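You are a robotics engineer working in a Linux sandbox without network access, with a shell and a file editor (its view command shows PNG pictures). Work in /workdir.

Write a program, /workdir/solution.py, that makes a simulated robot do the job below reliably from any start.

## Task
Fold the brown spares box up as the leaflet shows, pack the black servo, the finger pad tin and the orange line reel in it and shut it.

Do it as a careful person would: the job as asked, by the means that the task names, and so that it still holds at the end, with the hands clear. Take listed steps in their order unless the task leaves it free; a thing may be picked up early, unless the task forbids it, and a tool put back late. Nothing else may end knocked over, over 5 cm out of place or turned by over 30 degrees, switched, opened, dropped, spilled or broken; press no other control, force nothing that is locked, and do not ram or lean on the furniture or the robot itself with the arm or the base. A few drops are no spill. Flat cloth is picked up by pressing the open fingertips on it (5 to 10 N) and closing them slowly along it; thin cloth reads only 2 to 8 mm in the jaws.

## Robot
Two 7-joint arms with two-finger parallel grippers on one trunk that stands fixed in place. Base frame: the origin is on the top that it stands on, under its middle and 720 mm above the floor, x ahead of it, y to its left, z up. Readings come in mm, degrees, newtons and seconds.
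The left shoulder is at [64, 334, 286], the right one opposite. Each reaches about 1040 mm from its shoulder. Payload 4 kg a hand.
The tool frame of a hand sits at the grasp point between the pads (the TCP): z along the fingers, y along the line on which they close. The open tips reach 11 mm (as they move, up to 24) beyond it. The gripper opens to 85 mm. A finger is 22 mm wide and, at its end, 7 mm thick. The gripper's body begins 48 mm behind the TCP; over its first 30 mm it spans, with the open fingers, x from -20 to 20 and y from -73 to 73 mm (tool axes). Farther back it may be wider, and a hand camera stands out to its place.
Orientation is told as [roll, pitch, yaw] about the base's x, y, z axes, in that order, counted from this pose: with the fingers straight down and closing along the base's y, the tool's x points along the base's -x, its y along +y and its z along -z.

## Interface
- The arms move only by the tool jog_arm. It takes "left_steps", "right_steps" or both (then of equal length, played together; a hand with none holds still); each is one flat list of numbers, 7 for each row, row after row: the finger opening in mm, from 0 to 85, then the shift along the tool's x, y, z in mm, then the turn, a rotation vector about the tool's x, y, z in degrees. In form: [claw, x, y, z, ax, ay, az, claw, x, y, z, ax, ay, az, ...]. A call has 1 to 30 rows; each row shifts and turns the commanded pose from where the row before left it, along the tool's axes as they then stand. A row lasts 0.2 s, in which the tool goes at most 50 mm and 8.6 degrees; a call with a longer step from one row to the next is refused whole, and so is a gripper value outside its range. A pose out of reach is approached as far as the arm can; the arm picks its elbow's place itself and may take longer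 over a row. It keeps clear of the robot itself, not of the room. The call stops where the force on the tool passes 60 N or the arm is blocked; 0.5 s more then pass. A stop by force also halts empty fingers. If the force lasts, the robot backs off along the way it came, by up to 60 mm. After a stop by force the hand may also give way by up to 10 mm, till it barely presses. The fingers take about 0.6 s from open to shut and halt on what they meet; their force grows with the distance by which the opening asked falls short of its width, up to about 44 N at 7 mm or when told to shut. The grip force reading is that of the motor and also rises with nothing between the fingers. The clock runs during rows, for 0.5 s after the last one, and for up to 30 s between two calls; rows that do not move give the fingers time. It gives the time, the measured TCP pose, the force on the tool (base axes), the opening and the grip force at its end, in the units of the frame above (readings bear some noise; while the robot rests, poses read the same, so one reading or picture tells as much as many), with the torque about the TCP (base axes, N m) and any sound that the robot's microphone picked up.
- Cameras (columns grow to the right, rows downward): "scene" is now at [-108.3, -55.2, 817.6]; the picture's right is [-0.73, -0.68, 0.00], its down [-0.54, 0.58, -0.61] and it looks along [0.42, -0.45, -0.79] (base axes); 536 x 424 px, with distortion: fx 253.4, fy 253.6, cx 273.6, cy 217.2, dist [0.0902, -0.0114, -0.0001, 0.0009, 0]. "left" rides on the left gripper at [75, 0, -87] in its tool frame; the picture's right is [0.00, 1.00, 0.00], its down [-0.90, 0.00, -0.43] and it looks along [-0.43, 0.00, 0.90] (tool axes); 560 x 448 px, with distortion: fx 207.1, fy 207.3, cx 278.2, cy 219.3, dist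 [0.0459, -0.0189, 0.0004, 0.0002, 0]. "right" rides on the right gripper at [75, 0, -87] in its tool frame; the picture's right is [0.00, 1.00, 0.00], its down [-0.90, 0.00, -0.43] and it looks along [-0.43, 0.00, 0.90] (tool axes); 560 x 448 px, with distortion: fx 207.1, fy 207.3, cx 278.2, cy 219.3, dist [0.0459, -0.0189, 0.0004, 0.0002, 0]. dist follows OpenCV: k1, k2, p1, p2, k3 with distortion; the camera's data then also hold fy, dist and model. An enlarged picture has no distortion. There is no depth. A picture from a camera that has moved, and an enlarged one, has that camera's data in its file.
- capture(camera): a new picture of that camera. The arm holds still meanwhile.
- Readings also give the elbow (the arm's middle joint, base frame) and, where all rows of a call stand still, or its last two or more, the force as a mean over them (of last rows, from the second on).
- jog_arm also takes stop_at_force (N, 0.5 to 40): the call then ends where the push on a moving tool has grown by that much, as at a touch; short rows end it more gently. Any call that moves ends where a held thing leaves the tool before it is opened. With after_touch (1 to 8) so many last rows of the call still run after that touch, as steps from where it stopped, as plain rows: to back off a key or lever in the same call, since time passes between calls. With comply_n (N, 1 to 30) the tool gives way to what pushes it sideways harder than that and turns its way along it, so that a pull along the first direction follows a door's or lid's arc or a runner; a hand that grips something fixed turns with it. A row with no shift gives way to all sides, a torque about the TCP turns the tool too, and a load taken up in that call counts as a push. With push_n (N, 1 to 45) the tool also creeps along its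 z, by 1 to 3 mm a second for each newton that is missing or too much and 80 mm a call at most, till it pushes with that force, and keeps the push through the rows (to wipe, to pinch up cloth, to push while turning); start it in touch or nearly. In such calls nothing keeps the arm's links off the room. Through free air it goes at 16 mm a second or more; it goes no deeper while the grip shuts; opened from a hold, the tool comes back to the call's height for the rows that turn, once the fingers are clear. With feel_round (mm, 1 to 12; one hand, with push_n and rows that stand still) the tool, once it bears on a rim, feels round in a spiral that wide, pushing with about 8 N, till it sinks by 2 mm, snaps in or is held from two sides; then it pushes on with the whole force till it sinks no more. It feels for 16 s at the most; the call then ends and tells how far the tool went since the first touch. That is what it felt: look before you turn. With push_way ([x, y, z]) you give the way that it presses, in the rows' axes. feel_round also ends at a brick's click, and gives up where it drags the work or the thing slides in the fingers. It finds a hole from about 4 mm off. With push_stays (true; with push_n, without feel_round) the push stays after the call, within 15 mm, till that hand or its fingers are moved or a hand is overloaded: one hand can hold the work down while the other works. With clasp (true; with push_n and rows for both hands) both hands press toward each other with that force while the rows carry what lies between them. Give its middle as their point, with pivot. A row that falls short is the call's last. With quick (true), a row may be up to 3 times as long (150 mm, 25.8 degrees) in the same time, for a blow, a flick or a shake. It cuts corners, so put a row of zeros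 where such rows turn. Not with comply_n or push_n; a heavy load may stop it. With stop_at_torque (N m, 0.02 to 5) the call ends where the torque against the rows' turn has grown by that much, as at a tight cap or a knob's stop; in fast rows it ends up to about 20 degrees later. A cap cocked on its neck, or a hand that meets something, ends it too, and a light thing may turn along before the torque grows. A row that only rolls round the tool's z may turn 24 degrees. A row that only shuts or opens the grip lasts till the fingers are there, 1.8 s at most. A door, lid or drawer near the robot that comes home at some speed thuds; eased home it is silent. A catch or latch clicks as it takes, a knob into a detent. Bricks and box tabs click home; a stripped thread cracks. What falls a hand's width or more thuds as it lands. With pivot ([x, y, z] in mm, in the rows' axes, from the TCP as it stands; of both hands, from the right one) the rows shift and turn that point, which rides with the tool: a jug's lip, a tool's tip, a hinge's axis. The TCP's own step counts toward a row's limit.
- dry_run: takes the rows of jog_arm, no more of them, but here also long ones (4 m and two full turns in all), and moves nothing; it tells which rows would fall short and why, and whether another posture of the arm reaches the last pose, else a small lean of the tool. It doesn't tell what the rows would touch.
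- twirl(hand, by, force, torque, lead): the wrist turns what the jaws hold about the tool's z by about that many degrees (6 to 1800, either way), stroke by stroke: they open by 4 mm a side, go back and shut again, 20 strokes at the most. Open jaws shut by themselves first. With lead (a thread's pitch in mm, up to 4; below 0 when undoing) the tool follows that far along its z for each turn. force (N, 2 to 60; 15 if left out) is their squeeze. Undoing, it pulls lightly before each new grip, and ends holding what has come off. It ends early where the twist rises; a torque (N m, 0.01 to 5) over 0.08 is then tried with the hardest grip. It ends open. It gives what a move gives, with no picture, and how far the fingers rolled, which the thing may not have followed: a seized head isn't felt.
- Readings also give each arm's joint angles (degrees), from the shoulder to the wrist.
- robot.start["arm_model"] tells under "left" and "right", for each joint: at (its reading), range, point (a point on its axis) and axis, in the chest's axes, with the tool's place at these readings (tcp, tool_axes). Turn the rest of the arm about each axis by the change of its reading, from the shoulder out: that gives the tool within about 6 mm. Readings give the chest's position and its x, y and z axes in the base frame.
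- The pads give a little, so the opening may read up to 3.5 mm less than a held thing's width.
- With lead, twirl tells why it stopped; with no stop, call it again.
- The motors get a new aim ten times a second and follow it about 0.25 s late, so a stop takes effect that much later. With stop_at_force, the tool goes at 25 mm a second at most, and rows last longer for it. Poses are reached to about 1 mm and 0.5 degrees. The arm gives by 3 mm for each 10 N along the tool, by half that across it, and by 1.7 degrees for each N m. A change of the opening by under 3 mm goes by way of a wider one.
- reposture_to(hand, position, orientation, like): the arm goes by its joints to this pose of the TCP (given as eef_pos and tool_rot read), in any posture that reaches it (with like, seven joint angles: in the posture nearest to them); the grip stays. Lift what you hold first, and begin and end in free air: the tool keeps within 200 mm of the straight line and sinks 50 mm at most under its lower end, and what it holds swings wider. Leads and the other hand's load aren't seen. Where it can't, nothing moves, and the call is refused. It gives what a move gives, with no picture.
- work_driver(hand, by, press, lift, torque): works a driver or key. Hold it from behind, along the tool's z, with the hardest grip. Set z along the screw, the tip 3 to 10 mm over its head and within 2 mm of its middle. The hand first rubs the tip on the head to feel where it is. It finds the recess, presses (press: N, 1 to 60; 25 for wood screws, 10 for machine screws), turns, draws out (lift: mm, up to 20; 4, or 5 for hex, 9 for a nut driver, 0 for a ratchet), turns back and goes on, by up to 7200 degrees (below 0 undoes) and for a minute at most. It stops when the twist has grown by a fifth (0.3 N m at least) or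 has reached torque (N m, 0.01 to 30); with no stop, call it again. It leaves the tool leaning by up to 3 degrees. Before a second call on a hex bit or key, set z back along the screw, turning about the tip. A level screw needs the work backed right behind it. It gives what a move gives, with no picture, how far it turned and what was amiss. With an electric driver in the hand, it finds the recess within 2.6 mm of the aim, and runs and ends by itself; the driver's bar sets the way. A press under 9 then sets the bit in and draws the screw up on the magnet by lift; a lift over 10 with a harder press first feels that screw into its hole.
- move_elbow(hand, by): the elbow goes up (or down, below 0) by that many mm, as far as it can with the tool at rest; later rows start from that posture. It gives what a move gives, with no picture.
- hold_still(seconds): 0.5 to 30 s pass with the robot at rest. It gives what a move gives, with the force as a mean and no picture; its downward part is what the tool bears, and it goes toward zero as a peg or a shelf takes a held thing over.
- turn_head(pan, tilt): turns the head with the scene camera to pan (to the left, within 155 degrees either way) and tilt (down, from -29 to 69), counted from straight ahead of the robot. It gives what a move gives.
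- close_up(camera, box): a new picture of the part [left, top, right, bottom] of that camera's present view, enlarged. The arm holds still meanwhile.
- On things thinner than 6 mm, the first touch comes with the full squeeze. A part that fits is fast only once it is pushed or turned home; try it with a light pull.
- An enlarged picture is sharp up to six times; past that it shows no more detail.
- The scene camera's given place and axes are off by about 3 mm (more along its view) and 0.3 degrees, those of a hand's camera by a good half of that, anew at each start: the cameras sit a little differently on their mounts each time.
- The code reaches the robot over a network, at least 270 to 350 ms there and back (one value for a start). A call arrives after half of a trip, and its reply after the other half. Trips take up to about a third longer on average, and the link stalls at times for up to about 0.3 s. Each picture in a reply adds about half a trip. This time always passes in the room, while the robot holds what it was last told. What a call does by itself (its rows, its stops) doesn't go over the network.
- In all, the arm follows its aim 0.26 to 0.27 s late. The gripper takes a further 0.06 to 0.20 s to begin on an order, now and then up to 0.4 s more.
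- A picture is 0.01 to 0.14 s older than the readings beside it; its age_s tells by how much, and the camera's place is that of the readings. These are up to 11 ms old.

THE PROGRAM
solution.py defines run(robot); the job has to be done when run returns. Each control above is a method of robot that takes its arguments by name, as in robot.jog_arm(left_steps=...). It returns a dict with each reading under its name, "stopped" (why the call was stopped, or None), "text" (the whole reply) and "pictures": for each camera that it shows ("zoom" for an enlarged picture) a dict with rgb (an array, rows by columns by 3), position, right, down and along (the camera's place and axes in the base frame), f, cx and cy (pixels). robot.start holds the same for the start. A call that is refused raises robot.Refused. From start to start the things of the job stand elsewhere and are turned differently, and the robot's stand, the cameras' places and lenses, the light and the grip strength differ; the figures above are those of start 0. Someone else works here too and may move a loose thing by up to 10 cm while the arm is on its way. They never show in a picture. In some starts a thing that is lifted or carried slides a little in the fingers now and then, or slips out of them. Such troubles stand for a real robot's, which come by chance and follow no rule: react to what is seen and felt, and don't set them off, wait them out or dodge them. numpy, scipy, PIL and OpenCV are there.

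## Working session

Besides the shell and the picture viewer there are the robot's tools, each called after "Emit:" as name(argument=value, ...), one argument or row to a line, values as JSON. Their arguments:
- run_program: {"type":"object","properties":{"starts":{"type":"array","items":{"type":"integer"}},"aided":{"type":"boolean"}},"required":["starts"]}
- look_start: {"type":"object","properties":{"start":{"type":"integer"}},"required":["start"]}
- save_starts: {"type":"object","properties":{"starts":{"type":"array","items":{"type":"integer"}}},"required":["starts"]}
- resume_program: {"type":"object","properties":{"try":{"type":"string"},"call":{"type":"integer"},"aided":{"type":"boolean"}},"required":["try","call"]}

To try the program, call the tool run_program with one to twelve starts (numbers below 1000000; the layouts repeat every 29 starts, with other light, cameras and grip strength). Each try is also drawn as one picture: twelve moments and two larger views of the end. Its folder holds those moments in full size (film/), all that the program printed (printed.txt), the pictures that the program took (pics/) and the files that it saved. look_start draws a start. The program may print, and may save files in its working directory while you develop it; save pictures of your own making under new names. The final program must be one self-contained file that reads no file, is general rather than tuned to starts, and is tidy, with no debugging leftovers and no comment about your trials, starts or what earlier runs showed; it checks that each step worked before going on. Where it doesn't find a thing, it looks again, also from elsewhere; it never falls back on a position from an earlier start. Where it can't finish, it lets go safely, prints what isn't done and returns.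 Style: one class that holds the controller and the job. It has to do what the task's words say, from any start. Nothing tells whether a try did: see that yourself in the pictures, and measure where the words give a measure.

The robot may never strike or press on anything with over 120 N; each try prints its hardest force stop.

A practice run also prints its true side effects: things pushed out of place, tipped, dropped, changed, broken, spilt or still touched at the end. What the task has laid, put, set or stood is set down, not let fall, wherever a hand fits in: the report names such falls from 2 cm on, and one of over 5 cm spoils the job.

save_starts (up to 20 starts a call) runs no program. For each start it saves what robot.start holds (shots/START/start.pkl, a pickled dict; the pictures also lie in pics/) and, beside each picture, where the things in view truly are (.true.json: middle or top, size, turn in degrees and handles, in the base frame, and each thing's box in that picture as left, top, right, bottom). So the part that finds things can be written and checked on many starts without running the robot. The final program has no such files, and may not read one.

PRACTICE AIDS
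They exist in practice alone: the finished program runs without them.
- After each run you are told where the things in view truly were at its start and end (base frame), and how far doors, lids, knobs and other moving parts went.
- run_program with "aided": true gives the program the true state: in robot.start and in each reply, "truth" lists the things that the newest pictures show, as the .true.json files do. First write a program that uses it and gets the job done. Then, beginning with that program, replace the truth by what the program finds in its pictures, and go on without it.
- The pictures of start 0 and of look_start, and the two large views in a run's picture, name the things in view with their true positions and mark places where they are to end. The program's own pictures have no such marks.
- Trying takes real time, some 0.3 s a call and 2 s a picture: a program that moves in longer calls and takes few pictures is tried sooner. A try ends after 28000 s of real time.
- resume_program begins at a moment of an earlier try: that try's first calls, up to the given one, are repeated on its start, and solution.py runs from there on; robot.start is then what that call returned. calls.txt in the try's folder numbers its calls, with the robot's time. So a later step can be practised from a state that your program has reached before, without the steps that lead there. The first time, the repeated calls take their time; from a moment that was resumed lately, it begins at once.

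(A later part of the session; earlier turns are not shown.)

```bash
cd /workdir; cat src/d_see.py src/e_move.py src/f_carry.py
```

```text
    # ------------------------------------------------------------------ seeing

    @staticmethod
    def project(picture, points):
        """Pixel columns and rows of base frame points, and whether they are in the picture."""
        local = (points - picture["position"]) @ np.array([picture["right"], picture["down"], picture["along"]]).T
        depth = np.maximum(local[..., 2], 1.0)
        x, y = local[..., 0] / depth, local[..., 1] / depth
        r2 = x * x + y * y
        k1, k2, p1, p2, k3 = picture.get("dist", (0,) * 5)
        gain = 1 + r2 * (k1 + r2 * (k2 + r2 * k3))
        u = (x * gain + 2 * p1 * x * y + p2 * (r2 + 2 * x * x)) * picture["f"] + picture["cx"]
        v = (y * gain + p1 * (r2 + 2 * y * y) + 2 * p2 * x * y) * picture.get("fy", picture["f"]) + picture["cy"]
        rows, columns = picture["rgb"].shape[:2]
        return u, v, (local[..., 2] > 1) & (r2 < 3) & (u > 1) & (v > 1) & (u < columns - 2) & (v < rows - 2)

    @staticmethod
    def colours(picture):
        """Masks of the kinds of colour, judged against the green of the table."""
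        if "masks" not in picture:
            rgb = cv2.GaussianBlur(picture["rgb"].astype(np.float32), (0, 0), .7) + 4
            a, b = np.log(rgb[..., 1] / rgb[..., 0]), np.log(rgb[..., 1] / rgb[..., 2])
            green = (a > .18) & (a < .55) & (b > .1) & (rgb[..., 1] > 45)
            a0, b0, g0 = [np.median(c[green]) for c in (a, b, rgb[..., 1])] if green.sum() > 2000 else (.33, .25, 100)
            a, b, light = a - a0, b - b0, rgb.max(-1) / g0
            table = (np.abs(a) < .15) & (np.abs(b) < .15) & (light > .3)
            picture["masks"] = dict(
                table=table, a=a, b=b, light=light,
                card=(a < -.42) & (a > -.7) & (b > .03) & (b < .36) & (light > .3),
                white=(np.abs(a + .34) < .1) & (b < -.07) & (b > -.35) & (light > .9),
                orange=(a < -.8) & (b > .3), purple=(a < -.5) & (b < -.5))
        return picture["masks"]

    def sample(self, picture, image, points):
        """Values of an image of this picture at base frame points; zero outside it."""
        u, v, inside = self.project(picture, points)
        rows, columns = image.shape
        return image[np.clip(v + .5, 0, rows - 1).astype(int), np.clip(u + .5, 0, columns - 1).astype(int)] * inside

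    def find_table(self, pictures):
        """The table top as four edges (outward normal, offset), the one at the robot last."""
        axis = np.arange(-1200, 1400, 8.0)
        grid = np.stack(np.broadcast_arrays(axis[:, None], axis, 0.0), -1)
        top = np.zeros(grid.shape[:2], bool)
        for picture in pictures:
            top |= self.sample(picture, self.colours(picture)["table"], grid)
        top = cv2.morphologyEx(top.astype(np.uint8), cv2.MORPH_OPEN, np.ones((5, 5), np.uint8))
        count, labels, stats, _ = cv2.connectedComponentsWithStats(top)
        points = grid[np.isin(labels, [i for i in range(1, count) if stats[i, 4] > 400])][:, :2]
        if len(points) < 2000:
            raise Stuck("the table top was not seen")
        angles = np.radians(np.arange(0, 90, .5))[:, None] + np.arange(4) * np.pi / 2
        normals = np.stack([np.cos(angles), np.sin(angles)], -1)
        offsets = np.percentile(normals @ points[::3].T, 99.7, axis=-1) + 4
        best = np.argmin((offsets[:, 0] + offsets[:, 2]) * (offsets[:, 1] + offsets[:, 3]))
        edges = np.c_[normals[best], offsets[best]]
        self.table = edges[np.argsort(-edges[:, 2])]


    # ------------------------------------------------------------------ moving

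    def call(self, name, **arguments):
        self.reply = getattr(self.robot, name)(**arguments)
        return self.reply

    def pose(self, hand):
        turned = Rotation.from_euler("xyz", self.reply[hand + "_tool_rot"], degrees=True).as_matrix()
        return vec(*self.reply[hand + "_eef_pos"]), turned @ DOWN

    def force(self, hand):
        return vec(*self.reply[hand + "_wrist_force"])

    def settle(self, *hands):
        """After a move that was cut short, takes the measured poses as the aims."""
        for hand in hands:
            self.aim[hand] = Aim(*self.pose(hand), self.aim[hand].width)

    def chain(self, hand, angles):
        """The TCP, the tool's axes, the joints' places and the Jacobian at these joint angles."""
        model = self.arm_model[hand]
        R, shift, points, axes = np.eye(3), self.chest, [], []
        for angle, at, point, axis in zip(angles, model["at"], np.array(model["point"]), np.array(model["axis"])):
            points.append(R @ point + shift)
            axes.append(R @ unit(axis))
            R = R @ turn(axis, angle - at)
            shift = points[-1] - R @ point
        p = R @ model["tcp"] + shift
        return p, R @ np.transpose(model["tool_axes"]), np.array(points), np.r_[np.cross(axes, p - points).T, np.transpose(axes)]

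    def give(self, hand):
        """The matrix that tells how far a hand yields, where it now is, to a force on it."""
        _, R, _, J = self.chain(hand, self.reply[hand + "_joint angles"])
        return 1e-6 * J[:3] @ J[:3].T + .16 * np.eye(3) + .12 * np.outer(R[:, 2], R[:, 2])

    def shifted(self, hand, shift, step=45):
        aim = self.aim[hand]
        return aim._replace(p=aim.p + shift, step=step)

    def rows(self, hand, way):
        """The rows that lead a hand through these aims, each with the aim that it reaches."""
        p, R = self.aim[hand][:2]
        rows = []
        for aim in way:
            twist = Rotation.from_matrix(R.T @ aim.R).as_rotvec()
            n = int(np.ceil(max(1, np.linalg.norm(aim.p - p) / aim.step, np.degrees(np.linalg.norm(twist)) / 8.4)))
            shift, part = (aim.p - p) / n, Rotation.from_rotvec(twist / n).as_matrix()
            for _ in range(n):
                row = [aim.width, *(shift @ R), *np.degrees(twist / n)]
                p, R = p + shift, R @ part
                rows.append((row, Aim(p, R, aim.width)))
        return rows

    def move(self, ways, **options):
        """Leads the hands through their lists of aims, together; tells whether they got through."""
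        rows = {hand: self.rows(hand, way) for hand, way in ways.items()}
        count = max(map(len, rows.values()))
        for part in rows.values():
            last = part[-1][1]
            part += [([last.width] + [0] * 6, last)] * (count - len(part))
        for first in range(0, count, 30):
            parts = {hand: part[first:first + 30] for hand, part in rows.items()}
            self.call("jog_arm", **options,
                      **{hand + "_steps": [float(x) for row, _ in part for x in row] for hand, part in parts.items()})
            self.aim.update({hand: part[-1][1] for hand, part in parts.items()})
            if self.reply["stopped"] or any(self.lag(hand) > 8 + np.linalg.norm(self.force(hand)) for hand in rows):
                self.settle(*(HANDS if self.reply["stopped"] else rows))
                return False
        return True

    def must_move(self, ways):
        if not self.move(ways):
            raise Stuck(f"a move ended early ({self.reply['stopped'] or 'out of reach'})")

    def lag(self, hand):
        return np.linalg.norm(self.pose(hand)[0] - self.aim[hand].p)

    def polar(self, hand, aim):
        """A pose as bearing, distance and height of the wrist from the shoulder, heading and lean."""
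        span = aim.p - WRIST_TO_TCP * aim.R[:, 2] - self.shoulder[hand]
        bearing = np.degrees(np.arctan2(span[1], span[0]))
        local = turn(Z, -bearing) @ aim.R
        lean = -unit(local[:2, 2]) * np.degrees(np.arccos(np.clip(-local[2, 2], -1, 1)))
        rolled = self.tool_turn(0.0, lean).T @ local
        return vec(bearing, np.hypot(*span[:2]), span[2], -np.degrees(np.arctan2(rolled[1, 0], rolled[0, 0])), *lean)

    def from_polar(self, hand, q):
        flat = q.reshape(-1, 6)
        about = turn(Z, flat[:, 0])
        R = about @ self.tool_turn(flat[:, 3], flat[:, 4:])
        p = self.shoulder[hand] + about[..., 0] * flat[:, 1:2] + flat[:, 2:3] * Z + WRIST_TO_TCP * R[..., 2]
        return p.reshape(*q.shape[:-1], 3), R.reshape(*q.shape[:-1], 3, 3)

    def air_gap(self, hand, p, R, width, *others):
        """Least clearance of an arm in free air, from everything, with the other arm at these aims."""
        balls, ease = self.arm_shape(hand, p, R, width)
        gap = np.minimum.reduce([ease + 10, self.room_gap(hand, balls), balls[..., :4, 2].min(-1) - 40])
        if self.angles:
            gap = np.minimum(gap, self.card_gap((balls[..., :14, :] - self.place[0]) @ self.place[1], self.angles))
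        for other in others:
            gap = np.minimum(gap, self.ball_gap(balls, self.arm_shape(OTHER[hand], *other[:3])[0]) - 8)
        return gap

    def arms_apart(self, hand, aim, other):
        return self.ball_gap(self.arm_shape(hand, *aim[:3])[0], self.arm_shape(OTHER[hand], *other[:3])[0])

    def route(self, hand, start, goal, other):
        """Aims that lead a hand through free air to its goal, or None."""
        a, b = self.polar(hand, start), self.polar(hand, goal)
        width = max(start.width, goal.width)
        ends = [self.air_gap(hand, *aim[:2], width, other) for aim in (start, goal)]
        if ends[1] < -12 or self.arms_apart(hand, goal, other) < 2:
            return None
        t = np.linspace(0, 1, 25)
        rise = 5 * (np.abs(b - a) / (6, 45, 45, 8, 8, 8)).max()
        need = np.minimum.reduce([ends[0] - 3 + rise * t, ends[1] - 3 + rise * (1 - t), 0 * t + 22])
        bumps = np.stack([np.interp(t, (0, .25, .75, 1), weights) for weights in ((0, 1, 0, 0), (0, 0, 1, 0))], 1)
        line, rng = a + t[:, None] * (b - a), np.random.default_rng(2)
        bend, best = np.zeros((1, 2, 6)), None
        for spread in (1, .6, .3, 0):
            q = line + bumps @ bend
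            lack = np.maximum(need - self.air_gap(hand, *self.from_polar(hand, q), width, other), 0).max(1)
            cost = lack + (np.abs(np.diff(q, axis=1)) / (6, 45, 45, 8, 8, 8)).max(2).sum(1) / 3
            k = np.argmin(cost)
            best = (lack[k], q[k], bend[k])
            if lack[k] < 1:
                break
            noise = rng.normal(size=(120, 1, 6)) + .6 * rng.normal(size=(120, 2, 6))
            noise[0] = 0
            bend = bend[k] + spread * noise * (14, 60, 60, 25, 10, 10) * rng.uniform(.3, 1, (120, 1, 1))
        if best[0] > 14:
            return None
        q = best[1]
        effort = np.r_[0, np.cumsum(1e-6 + self.efforts(*self.from_polar(hand, q)))]
        marks = np.linspace(0, effort[-1], int(effort[-1]) + 2)[1:]
        p, R = self.from_polar(hand, np.stack([np.interp(marks, effort, column) for column in q.T], 1))
        return [Aim(*pose, goal.width, 49) for pose in zip(p, R)]

    @staticmethod
    def efforts(p, R):
        """How many rows the stretches between these poses take."""
        angles = np.degrees(Rotation.from_matrix(np.swapaxes(R[:-1], 1, 2) @ R[1:]).magnitude())
        return np.maximum(np.linalg.norm(np.diff(p, axis=0), axis=1) / 44, angles / 7.8)

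    def aside(self, hand, *others):
        """A pose out of the way for a hand, on its own side, with the other arm at these aims."""
        q = np.array(list(itertools.product(np.arange(-96, 97, 12), (320, 400, 480), (170, 260, 330),
                                            (-70, 0, 70), [0], [0])), float)
        p, R = self.from_polar(hand, q)
        gap = self.air_gap(hand, p, R, self.aim[hand].width, *others)
        far = (np.abs(q - self.polar(hand, self.aim[hand])) / (6, 45, 45, 8, 8, 8)).max(1)
        apart = np.min([np.linalg.norm((p - other.p)[:, :2], axis=1) for other in others], 0)
        across = np.maximum(250 - p[:, 1] * np.sign(self.shoulder[hand][1]), 0)
        k = np.argmin(far / 2 + across / 12 - np.minimum(gap, 40) - np.minimum(apart, 350) / 12)
        return Aim(p[k], R[k], self.aim[hand].width)

    def plans(self, goals):
        """Orders of single moves that may bring the hands to their goals, the shortest first."""
        for order in itertools.permutations(goals):
            if len(order) == 2 or self.arms_apart(order[0], goals[order[0]], self.aim[OTHER[order[0]]]) > 70:
                yield [(hand, goals[hand]) for hand in order]
        for order in itertools.permutations(goals):
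            hand, other = order[0], OTHER[order[0]]
            yield [(other, self.aside(other, self.aim[hand], goals[hand]))] + [(h, goals[h]) for h in order]
        for order in itertools.permutations(goals):
            hand, other = order[0], OTHER[order[0]]
            away = self.aside(other, goals[hand])
            yield [(hand, self.aside(hand, self.aim[other], away)), (other, away)] + [(h, goals[h]) for h in order]

    def bring(self, goals):
        """Brings one hand or both through free air to these aims; a hand that is in the way goes aside."""
        for plan in self.plans(goals):
            aims, legs = dict(self.aim), []
            for hand, goal in plan:
                way = self.route(hand, aims[hand], goal, aims[OTHER[hand]])
                if way is None:
                    break
                aims[hand] = goal
                legs.append({hand: way})
            else:
                for leg in legs:
                    self.must_move(leg)
                    self.raise_elbows()
                return
        raise Stuck("no free way for the arms")

    def raise_elbows(self):
        """Puts an elbow that has drifted sideways back on top, where the clearances count on it."""
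        for hand in HANDS:
            off = self.arm_shape(hand, *self.pose(hand))[0][len(HAND_BALLS) + 3] - self.reply[hand + "_elbow"]
            if np.linalg.norm(off) > 90:
                self.call("move_elbow", hand=hand, by=float(off[2] + 30))

    # ------------------------------------------------------------------ carrying the things

    def grip_poses(self, name, centres, headings, leans):
        """Tool poses that hold a thing which stands at these places, and their clearances by hand."""
        R = turn(Z, headings + 180.0) @ turn(Y, leans) @ DOWN
        tilt = np.radians(np.abs(leans))
        p = centres + (4 + 9 * np.cos(tilt) + 11 * np.sin(tilt))[:, None] * Z - 12 * R[..., 2]
        width = ITEMS[name][0] + 16
        balls = self.hand_balls(p, R, width)
        near = np.full(len(p), 99.0)
        if self.angles:
            near = self.card_gap((balls - self.place[0]) @ self.place[1], self.angles)
        for other, (centre, _) in self.items.items():
            if other != name:
                away = np.linalg.norm((balls[:, :2] - centre)[..., :2], axis=-1).min(1)
                near = np.minimum(near, away - ITEMS[other][1] - 13)
        gaps = {}
        for hand in HANDS:
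            shape, ease = self.arm_shape(hand, p[:, None] + np.outer((0, 75), Z), R[:, None], width)
            gaps[hand] = np.minimum(np.minimum(ease, self.room_gap(hand, shape)).min(1), 2 * near)
        return p, R, gaps

    def plan_carry(self, name, spots, costs):
        """The best hand and poses to take a thing and set it on one of these spots."""
        centre, yaw = self.items[name]
        headings = yaw + np.arange(0, 360, 180 if "servo" in name else 20)
        spot, heading = np.array(list(itertools.product(range(len(spots)), np.arange(0, 360, 30)))).T
        best = (-9.0, None)
        for lean in (0, 15, -15, 30, -30):
            if best[0] > 20 - (lean / 10) ** 2:
                break
            p, R, take = self.grip_poses(name, centre, headings, lean + 0.0 * headings)
            q, Q, leave = self.grip_poses(name, spots[spot], heading, lean + 0.0 * heading)
            for hand in HANDS:
                i = np.argmax(np.minimum(take[hand], 60))
                scores = np.minimum(np.minimum(leave[hand], take[hand][i]), 30) - (lean / 10) ** 2
                j = np.argmax(scores - costs[spot])
                if scores[j] - costs[spot[j]] > best[0]:
                    turned = yaw + heading[j] - headings[i]
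                    best = (scores[j] - costs[spot[j]], (hand, p[i], R[i], q[j], Q[j], (spots[spot[j]], turned)))
        if best[1] is None:
            raise Stuck(f"no way to carry the {name}")
        return best[1]

    def carry(self, name, spots, costs):
        hand, p, R, q, Q, end = self.plan_carry(name, spots, costs)
        width = ITEMS[name][0]
        self.bring({hand: Aim(p + 75 * Z, R, 80)})
        self.must_move({hand: [Aim(p, R, 80, 25), Aim(p, R, width - 8), Aim(p, R, width - 8), Aim(p + 75 * Z, R, width - 8, 25)]})
        self.bring({hand: Aim(q + 75 * Z, Q, width - 8)})
        self.must_move({hand: [Aim(q + 8 * Z, Q, width - 8, 25), Aim(q, Q, width - 8, 4), Aim(q, Q, width + 14), Aim(q, Q, width + 14), Aim(q + 75 * Z, Q, width + 14, 25)]})
        self.items[name] = end
```

```bash
cd /workdir; cat src/g_drag.py src/g_place.py src/h_fold.py
```

```text
    # ------------------------------------------------------------------ sliding the blank

    @staticmethod
    def as_slide(place):
        """A place of the box as x and y of the middle of the blank, and its turn."""
        origin, axes = place
        return vec(*(origin + 85 * axes[:, 1])[:2], np.degrees(np.arctan2(axes[1, 0], axes[0, 0])))

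    @staticmethod
    def from_slide(q):
        axes = turn(Z, q[..., 2].ravel()).reshape(*q.shape[:-1], 3, 3)
        return q * (1, 1, 0) - 85 * axes[..., 1], axes

    def rim(self, angles, spacing=30):
        """Points along the edges of all panels, in the box frame."""
        points = []
        for name, (R, t) in self.panel_frames(angles).items():
            outline = np.array([(x, y, CARD / 2) for x, y in PANELS[name][3]])
            for a, b in zip(outline, np.roll(outline, 1, 0)):
                points += list(np.linspace(a, b, int(np.linalg.norm(b - a) / spacing) + 1, endpoint=False) @ R.T + t)
        return np.array(points)

    def blank_gap(self, q, rim):
        """Least distance of the blank, at these slide places, from the leaflet, the table's edges and the trunk."""
        origin, axes = self.from_slide(q)
        points = origin[..., None, :] + rim @ np.swapaxes(axes, -1, -2)
        trunk = self.trunk_gap(points)
        trunk = np.where(rim[:, 2] > 5, trunk, np.maximum(trunk, 12 + trunk / 12))
        return np.minimum.reduce([self.leaflet_gap(points), self.table_gaps(points).min(-1), trunk]).min(-1)

    def slide_path(self, start, goal, angles):
        """Slide places that lead the blank to its goal, clear of the room, and how much clearance they lack."""
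        rim, t, rng = self.rim(angles, 45), np.linspace(0, 1, 25), np.random.default_rng(3)
        ends = self.blank_gap(np.array([start, goal]), rim)
        rise = np.linalg.norm((goal - start) * (1, 1, 3)) / 8
        need = np.minimum.reduce([ends[0] - 2 + rise * t, ends[1] - 2 + rise * (1 - t), 0 * t + 25])
        bumps = np.stack([np.interp(t, (0, .25, .75, 1), weights) for weights in ((0, 1, 0, 0), (0, 0, 1, 0))], 1)
        line, bend = start + t[:, None] * (goal - start), np.zeros((1, 2, 3))
        for spread in (1, .5, .25, 0):
            q = line + bumps @ bend
            lack = np.maximum(need - self.blank_gap(q, rim), 0).max(1)
            k = np.argmin(lack + np.linalg.norm(np.diff(q, axis=1) * (1, 1, 3), axis=2).sum(1) / 25)
            if lack[k] < 1:
                break
            noise = rng.normal(size=(60, 1, 3)) + .6 * rng.normal(size=(60, 2, 3))
            noise[0] = 0
            bend = bend[k] + spread * noise * (45, 45, 10)
        return q[k], lack[k]

    def handles(self):
        """Tool poses, in the box frame, that pinch a wall which stands up."""
        poses = []
        for name in ("right side", "left side"):
            if self.angles.get(name, 0) > 70:
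                point, out = vec(*PANELS[name][1], 26), vec(*PANELS[name][2], 0)
                along = np.cross(Z, out)
                for station, flip, lean in itertools.product((-45, 0, 45), (90, -90), np.linspace(-42, 42, 7)):
                    R = self.tool_turn(np.degrees(np.arctan2(out[1], out[0])) + flip, lean * along[:2])
                    poses.append((point + (station - .5 * lean) * along - TIP[2] * R[:, 2], R, (lean / 20) ** 2))
        p, R, cost = map(np.array, zip(*poses))
        free = self.card_gap(self.hand_balls(p, R, 36), self.angles, ("right side", "left side")) > 0
        return p[free], R[free], cost[free]

    def slide_poses(self, hand, path):
        """Ways for a hand to take the blank along a path: by a wall, or by a fingertip while all is flat."""
        origin, axes = self.from_slide(path)
        if self.angles:
            p, R, cost = self.handles()
            return origin + np.einsum("kij,nj->nki", axes, p), axes @ R[:, None], cost
        spots = [(x, y, CARD) for x in (-50, 0, 50) for y in (-60, 0, 60, 190, 270)]
        ways = list(itertools.product(spots, (-90, 0, 90), (-40, -20, 0, 20, 40), (-25, 0, 25)))
        spot, style = np.array([way[0] for way in ways]), np.array([way[1:] for way in ways], float)
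        at = origin + np.einsum("kij,nj->nki", axes, spot)
        span = at - self.shoulder[hand]
        bearing = np.degrees(np.arctan2(span[..., 1], span[..., 0]))
        R = turn(Z, bearing.ravel()).reshape(*bearing.shape, 3, 3) @ self.tool_turn(style[:, 0], style[:, 1:])[:, None]
        return at + self.tip_offset(R), R, (np.hypot(*style[:, 1:].T) / 12) ** 2 + np.abs(spot[:, 1] - 40) / 30

    def plan_slide(self, path):
        """The hand and its poses that take the blank farthest along a path in one go."""
        best = (0, None, None, None)
        for hand in HANDS:
            p, R, cost = self.slide_poses(hand, path)
            margin, alive = np.full(len(p), 30.0), np.arange(len(p))
            for k in range(len(path)):
                balls, ease = self.arm_shape(hand, p[alive, k][:, None] + np.outer((0, 60), Z), R[alive, k][:, None], 30)
                margin[alive] = np.minimum(margin[alive], np.minimum(ease, self.room_gap(hand, balls)).min(1))
                alive = alive[margin[alive] > 5]
                if not len(alive):
                    break
                i = alive[np.argmax((margin - cost)[alive])]
                worth = 40 * k + margin[i] - cost[i] - np.linalg.norm(p[i, 0] - self.aim[hand].p) / 60
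                if k and (best[1] is None or worth > best[0]):
                    best = (worth, hand, p[i, :k + 1], R[i, :k + 1])
        return best[1:]

    def slide(self, hand, p, R):
        """Takes hold of the blank and slides it through these poses."""
        width = 36.0 if self.angles else 0.0
        above, way = Aim(p[0] + 60 * Z, R[0], width), [Aim(*pose) for pose in zip(p, R)]
        goals = {hand: above}
        if min(self.arms_apart(hand, aim, self.aim[OTHER[hand]]) for aim in way) < 50 or self.aim[OTHER[hand]].p[2] < 150:
            goals[OTHER[hand]] = self.aside(OTHER[hand], above, *way)
        self.bring(goals)
        if self.angles:
            self.must_move({hand: [Aim(p[0], R[0], width, 20), Aim(p[0], R[0], 16), Aim(p[0], R[0], 8)]})
            self.must_move({hand: [way[0]]})
            self.note("pinched", hand)
            self.must_move({hand: [aim._replace(step=20) for aim in way[1:]]})
            self.note("slid", hand)
            self.must_move({hand: [way[-1]._replace(width=width)]})
        else:
            self.must_move({hand: self.press(hand, way[0], 10)})
            down = self.aim[hand].p - p[0]
            self.must_move({hand: [aim._replace(p=aim.p + down, step=14) for aim in way[1:]]})
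        self.must_move({hand: [self.shifted(hand, 12 * Z, 6), self.shifted(hand, 70 * Z, 30)]})

    def slide_to(self, goal, close=10.0):
        """Slides the blank to a slide place, in as many goes as it takes."""
        for _ in range(9):
            now = self.as_slide(self.place)
            goal = goal + (0, 0, wrap(goal[2] - now[2]) + now[2] - goal[2])
            if np.linalg.norm((goal - now) * (1, 1, 4)) < close:
                return
            path = self.slide_path(now, goal, self.angles)[0]
            length = np.r_[0, np.cumsum(np.linalg.norm(np.diff(path, axis=0) * (1, 1, 3), axis=1))]
            marks = np.linspace(0, length[-1], int(length[-1] / 24) + 2)
            path = np.stack([np.interp(marks, length, column) for column in path.T], 1)
            hand, p, R = self.plan_slide(path)
            if hand is None:
                raise Stuck("the blank cannot be slid to where both hands reach it")
            self.slide(hand, p, R)
            self.place = self.from_slide(path[len(p) - 1])
            self.find_box()

    # ------------------------------------------------------------------ choosing where to work

    def step_for(self, name, done):
        """The ways to do a step, with all the card standing that may stand by then."""
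        key = name if done else "first " + name
        if key not in self.steps:
            stage = next(k for k, names in enumerate(STAGES) if name in names)
            angles = self.angles_after([other for names in STAGES[:stage + 1] for other in names if other != name and done])
            if name == "front wall":
                self.steps[key] = self.front_step(angles)
            elif name == "lid":
                self.steps[key] = self.lid_step(angles)
            else:
                self.steps[key] = (self.ear_step if "ear" in name else self.flap_step)(name, angles)
        return self.steps[key]

    @staticmethod
    def angles_after(done):
        """The angles at which the panels stand after these steps."""
        angles = {}
        for name in done:
            if "side" in name:
                angles.update({name.replace("side", ear): -41 for ear in ("front ear", "back ear")})
            if name == "front wall":
                angles.update({"wall top": 90, "inner wall": 90})
            if name == "lid":
                angles.update({"back wall": 90, "lid flap": 90})
            angles[name] = 57 if name == "lid flap" else 90
        return angles

    @staticmethod
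    def next_steps(done):
        """The steps of which any may come next."""
        return next(([name for name in names if name not in done] for names in STAGES if set(names) - set(done)), [])

    def steps_at(self, q, done, enough):
        """The steps that can be done in a row at a slide place, and the least of their scores."""
        names, least, failed = [], 35.0, set()
        while True:
            for name in self.next_steps(done + names):
                key = (name, not done + names, *q.round(1))
                if key not in self.scores:
                    self.scores[key] = self.rate_step(self.step_for(name, done + names), self.from_slide(q), 0.0)[0]
                if self.scores[key] >= enough:
                    names.append(name)
                    least = min(least, self.scores[key])
                    break
            else:
                return names, least

    def candidates(self, now, done):
        """Slide places near both arms where the blank is clear of the room, the nearer ones likelier first."""
        turns = now[2:] if not done else 15 * (np.round(now[2] / 15) + np.arange(-11, 12))
        grid = np.arange(-420, 700, 20.0 if not done else 35.0)
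        q = np.array(list(itertools.product(grid[grid > 100], grid[grid < 420], turns)))
        q = q[np.maximum(*(np.linalg.norm(q[:, :2] - s[:2], axis=1) for s in self.shoulder.values())) < 800]
        q = q[self.blank_gap(q, self.rim(self.angles_after(done), 60)) > 20]
        far = np.linalg.norm((q - now) * (1, 1, 3), axis=1)
        return q[np.argsort(far * np.random.default_rng(4).uniform(.4, 1, len(q)))]

    def find_place(self, now, done):
        """Where to do the next steps: the slide place, the way there and those steps."""
        found, begun = [], len(self.scores)
        for q in [now, *self.candidates(now, done)]:
            names, least = self.steps_at(q, done, 8.0)
            if not names and not found:
                names, least = self.steps_at(q, done, 1.0)
            if names:
                travel = np.linalg.norm((q - now) * (1, 1, 3))
                found.append((12 * len(names) + min(least, 22) - travel / 30 - 10 * (travel > 0) - 40 * (least < 8), q, names))
            if found and len(self.scores) - begun > (500 if max(f[0] for f in found) > 10 else 1500):
                break
        for _, q, names in sorted(found, key=lambda f: -f[0])[:25]:
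            path, lack = self.slide_path(now, q, self.angles_after(done))
            if lack < 8:
                return q, path, names
        raise Stuck("no place was found where both hands reach the " + self.next_steps(done)[0])

    def plan_work(self):
        """The places, the ways there and the steps at each, for all that is left to do."""
        plan, q, done = [], self.as_slide(self.place), list(self.done)
        while self.next_steps(done):
            q, path, names = self.find_place(q, done)
            plan.append((q, path, names))
            done += names
        return plan

    # ------------------------------------------------------------------ folding

    def take_up(self, step, first):
        """Chooses how to do a step here and brings both hands over it."""
        score, hand, i, j = self.rate_step(step, self.place)
        if hand is None or score < -15:
            raise Stuck("the hands cannot both reach the card")
        origin, axes = self.place
        push, hold = step["push"], step["hold"]
        R, held = axes @ push["R"][i], Aim(origin + axes @ hold["p"][j, 0], axes @ hold["R"][j, 0])
        self.bring({hand: Aim(origin + axes @ push["p"][i, first], R[first]), OTHER[hand]: held._replace(p=held.p + 65 * Z)})
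        self.chosen = i, j
        return hand, R, origin + axes @ push["spot"][i] if "spot" in push else i, held

    def loaded(self, hand, aim, force, step=5):
        """The aim at which a hand that stands at this aim's pose bears that force."""
        return aim._replace(p=aim.p - self.give(hand) @ force, step=step)

    def press(self, hand, held, force):
        """The aims that bring a hand down on the card with that force."""
        return [held._replace(p=held.p + 6 * Z, step=30), self.loaded(hand, held, force * Z, 6)]

    def lift_off(self, first, second):
        """Lifts one hand clear, then the other."""
        ways = {hand: [self.aim[hand]._replace(p=self.pose(hand)[0] * (1, 1, 0) + z * Z, step=step)
                       for z, step in ((self.pose(hand)[0][2] + 10, 14), (max(100, self.pose(hand)[0][2] + 55), 25))]
                for hand in (first, second)}
        ways[second] = [self.aim[second]] * len(self.rows(first, ways[first])) + ways[second]
        self.must_move(ways)

    def pry(self, hand, held, crease, R, out, depth, angle, squeeze):
        """Sets the fingertips against a flap's edge and lifts it by friction; gives the crease as it was felt."""
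        holder = OTHER[hand]

        def at(r, z, force, step=45):
            return self.loaded(hand, Aim(crease + r * out + z * Z, R), force, step)

        self.must_move({holder: self.press(holder, held, 38),
                        hand: [at(depth + 11, 8, 0 * Z, 25), at(depth + 9, 0, 4 * Z, 4)]})
        self.note("down", hand, holder)
        crease[2] = self.pose(hand)[0][2] if self.force(hand)[2] > 1.5 else crease[2]
        brace = self.loaded(holder, held, 38 * Z - .6 * squeeze * out, 3)
        self.must_move({hand: [at(depth, 0, 3 * Z + out, 4), at(depth, 0, 2 * Z + squeeze * out, 3)],
                        holder: [self.aim[holder]] * 3 + [brace]})
        self.note("push", hand, holder)
        crease += (dot(self.pose(hand)[0] - crease, out) - depth) * out
        way = []
        for a in np.radians(np.arange(0, angle + 1, 3)):
            radial, across = np.cos(a) * out + np.sin(a) * Z, np.sin(a) * out - np.cos(a) * Z
            way.append(at(depth * np.cos(a), depth * np.sin(a), squeeze * radial + min(24 * a, 5) * across))
        self.must_move({hand: way})
        self.note("pried", hand, holder)
        return dot(self.force(hand), out) > .35 * squeeze

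    def fold_flap(self, name, most):
        """Pries a flap up, gets behind its edge and pushes it over as far as most."""
        step = self.flap_step(name, self.angles)
        hand, R, spot, held = self.take_up(step, 1)
        holder, R, depth, out = OTHER[hand], R[0], step["depth"], self.place[1] @ vec(*PANELS[name][2], 0)
        crease = spot + self.tip_offset(R, out)

        def at(r, z, force=0 * Z, speed=45):
            return self.loaded(hand, Aim(crease + r * out + z * Z, R), force, speed)

        self.pry(hand, held, crease, R, out, depth, 36, 18)
        way = [at(depth + 6, .55 * depth, speed=8), at(depth + 6, 3, speed=12), at(depth - 2, 2, 12 * out, 4)]
        for a in np.radians(np.arange(20, 91, 7)):
            way.append(at(depth * np.cos(a), 2 + min(depth * (np.sin(a) - .26), depth - 17), max(12 - 5 * a, 6) * out))
        self.must_move({hand: way, holder: [self.loaded(holder, held, 38 * Z - 5 * out, 2)]})
        self.note("upright", hand, holder)
        way, radius = [], depth - 12
        for a in np.radians(np.linspace(100, most - 3, 6)):
            force = np.interp(a, np.radians((132, 150)), (6, 20)) if "side" in name else 6
            way.append(at(radius * np.cos(a) + 1.5 * np.sin(a), radius * np.sin(a) + 1.5 - 1.5 * np.cos(a),
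                          force * (np.sin(a) * out - np.cos(a) * Z), 8))
        for _ in range(4):
            self.must_move({hand: way})
            corner = self.pose(hand)[0] - crease - 1.5 * Z
            reached = np.degrees(np.arctan2(corner[2], dot(corner, out))) % 360 + 2.3
            self.note(f"over {reached:.1f}", hand, holder)
            if reached > most - 2 or self.force(hand)[2] > 38:
                break
            way = [self.shifted(hand, -min(1.1 * (most - reached), 6) * Z, 4)]
        if "wing" in name:
            self.must_move({hand: [self.aim[hand]] * 10})
        self.lift_off(hand, holder)
        self.angles[name] = .55 * most
        self.note("done", hand, holder)

    def sweep_ear(self, name):
        step = self.ear_step(name, self.angles)
        hand, _, i, held = self.take_up(step, 0)
        origin, axes = self.place
        way = [Aim(origin + axes @ p, axes @ R) for p, R in zip(step["push"]["path"][i], step["push"]["turns"][i])]
        self.must_move({OTHER[hand]: self.press(OTHER[hand], held, 22), hand: [way[0]._replace(step=15)] + way[1:7]})
        self.must_move({hand: way[7:] + way[-1:] * 14})
        self.note("swept", hand, OTHER[hand])
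        self.must_move({hand: way[-2:7:-1]})
        self.lift_off(hand, OTHER[hand])
        self.angles[name] = 85
        self.note("done", hand, OTHER[hand])

    def roll_front(self):
        step = self.front_step(self.angles)
        hand, R, spot, held = self.take_up(step, 1)
        holder, out = OTHER[hand], -self.place[1][:, 1]
        crease = spot + 149 * out + self.tip_offset(R[0], out)

        def at(y, z, force=0 * Z, speed=45):
            return self.loaded(hand, Aim(crease - (149 + y) * out + z * Z, R[0]), force, speed)

        self.pry(hand, held, crease, R[0], out, 50.2, 45, 14)
        self.must_move({hand: [at(-205, 32, speed=8), at(-205, 3, speed=12)], holder: [self.loaded(holder, held, 38 * Z - 4 * out, 2)]})
        self.note("seat", hand, holder)
        self.must_move({hand: [at(y, z, f * out, 6) for y, z, f in (
            (-197, 2, 9), (-188, 20, 8), (-168, 48, 5), (-140, 66, 4), (-110, 71, 3), (-82, 67, 2))]})
        self.note("rolled", hand, holder)
        self.must_move({hand: [at(y, z, f * out + g * Z, 5) for y, z, f, g in (
            (-70, 60, 2, 3), (-66, 52, 1, 8), (-72, 64, 1, 2), (-60, 57, 2, 4), (-48, 52, 1, 5), (-42, 46, 0, 5))]})
        self.note("over", hand, holder)
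        base = crease - 149 * out - self.tip_offset(R[0], out) + self.tip_offset(R[-1], -out)
        self.must_move({hand: [at(-39, 36, 4 * Z, 5), at(-41, 22, 4 * Z - 2 * out, 5)]})

        def push(y, z, f, g, speed=4):
            self.must_move({hand: [self.loaded(hand, Aim(base - y * out + z * Z, R[-1]), g * Z - f * out, speed)],
                            holder: [self.loaded(holder, held, 46 * Z + .6 * f * out, 3)]})
            self.note(f"home {y:.0f} {z} {f}", hand, holder)
            return dot(base - self.pose(hand)[0], out)

        y = push(-70, 10, 4, 2)
        for _ in range(3):
            push(y - 2, 9, 14, -2)
            push(max(y - 10, -89), 13, 24, -4, 3)
            y = push(max(y - 18, -89), 20, 26, -4, 2)
            y = push(y, 20, 9, 0)
            y = push(y - 1, 9, 9, 3)
            if "click" in self.reply.get("heard", ""):
                break
        self.must_move({hand: [Aim(base + 70 * out + 9 * Z, R[-1], 0, 8)], holder: [self.loaded(holder, held, 38 * Z, 3)]})
        self.note("let go", hand, holder)
        self.lift_off(hand, holder)
        self.angles.update({"front wall": 90, "wall top": 90, "inner wall": 90, "left side": 90, "right side": 90})
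        self.note("done", hand, holder)

    def shut_lid(self):
        step = self.lid_step(self.angles)
        hand, _, i, held = self.take_up(step, 0)
        holder, (origin, axes), j = OTHER[hand], self.place, self.chosen[1]
        back = axes[:, 1]
        pinch, behind, clamp = ([Aim(origin + axes @ p, axes @ R, 0, 16) for p, R in zip(*(a[i] for a in step["push"][part]))]
                                for part in ("pinch", "behind", "clamp"))
        stop, guide = (Aim(origin + axes @ step["hold"]["p"][j, k], axes @ step["hold"]["R"][j, k], 0, 20) for k in (3, 8))

        def off(aim, shift, step=20):
            return aim._replace(p=aim.p + shift, step=step)

        self.must_move({holder: self.press(holder, held, 28), hand: [self.aim[hand]._replace(width=36)] * 2 + [pinch[0]._replace(width=36)]})
        self.must_move({hand: [pinch[0]]})
        self.must_move({hand: pinch[1:7] + pinch[6:7] * 10})
        self.note("raised", hand)
        self.must_move({hand: pinch[7:]})
        self.must_move({hand: [pinch[-1]._replace(width=30)]})
        self.note("let go", hand)
        self.must_move({hand: [off(pinch[-1], 75 * Z, 30)._replace(width=30)] + [aim._replace(step=40) for aim in behind[:3]],
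                        holder: [off(held, 3 * Z, 6), off(held, 62 * Z), off(stop, 35 * Z - 14 * back, 30), off(stop, -10 * back), off(stop, 0 * Z, 5)]})
        self.note("behind", hand, holder)
        for a, b in ((3, 9), (9, 10), (10, 11), (11, 12), (12, 13), (13, 14)):
            self.must_move({hand: behind[a:b]})
            self.note(f"raise {b}", hand, holder)
        for force in (6, 28):
            self.must_move({hand: [self.loaded(hand, clamp[0], force * Z)]})
            self.note(f"clamp {force}", hand, holder)
        self.must_move({holder: [off(stop, -35 * back), off(guide, -50 * back, 30)]})
        self.note("holder out", hand, holder)
        for away in (20, 10, 0):
            self.must_move({holder: [self.loaded(holder, off(guide, -away * back), -2 * back)]})
            self.note(f"tuck {away}", holder)
        for k, away in ((1, 0), (2, 0), (3, 25)):
            self.must_move({hand: [self.loaded(hand, clamp[k], 28 * Z)] * 2,
                            holder: [self.loaded(holder, off(guide, -away * back), -2 * back)]})
            self.note(f"lower {k}", hand, holder)
        top = off(guide, 22 * back - 3 * Z)
        self.must_move({holder: [off(guide, -25 * back + 35 * Z), off(top, 38 * Z), self.loaded(holder, top, 10 * Z)]})
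        self.note("press", hand, holder)
        self.must_move({holder: [self.aim[holder]] * 12})
        self.lift_off(hand, holder)
        self.note("done", hand, holder)

    @staticmethod
    def reach(width):
        """How far the fingertips stand beyond the TCP at this opening."""
        return np.sqrt(57.5 ** 2 - (width / 2 - 5.5) ** 2) - 33
```

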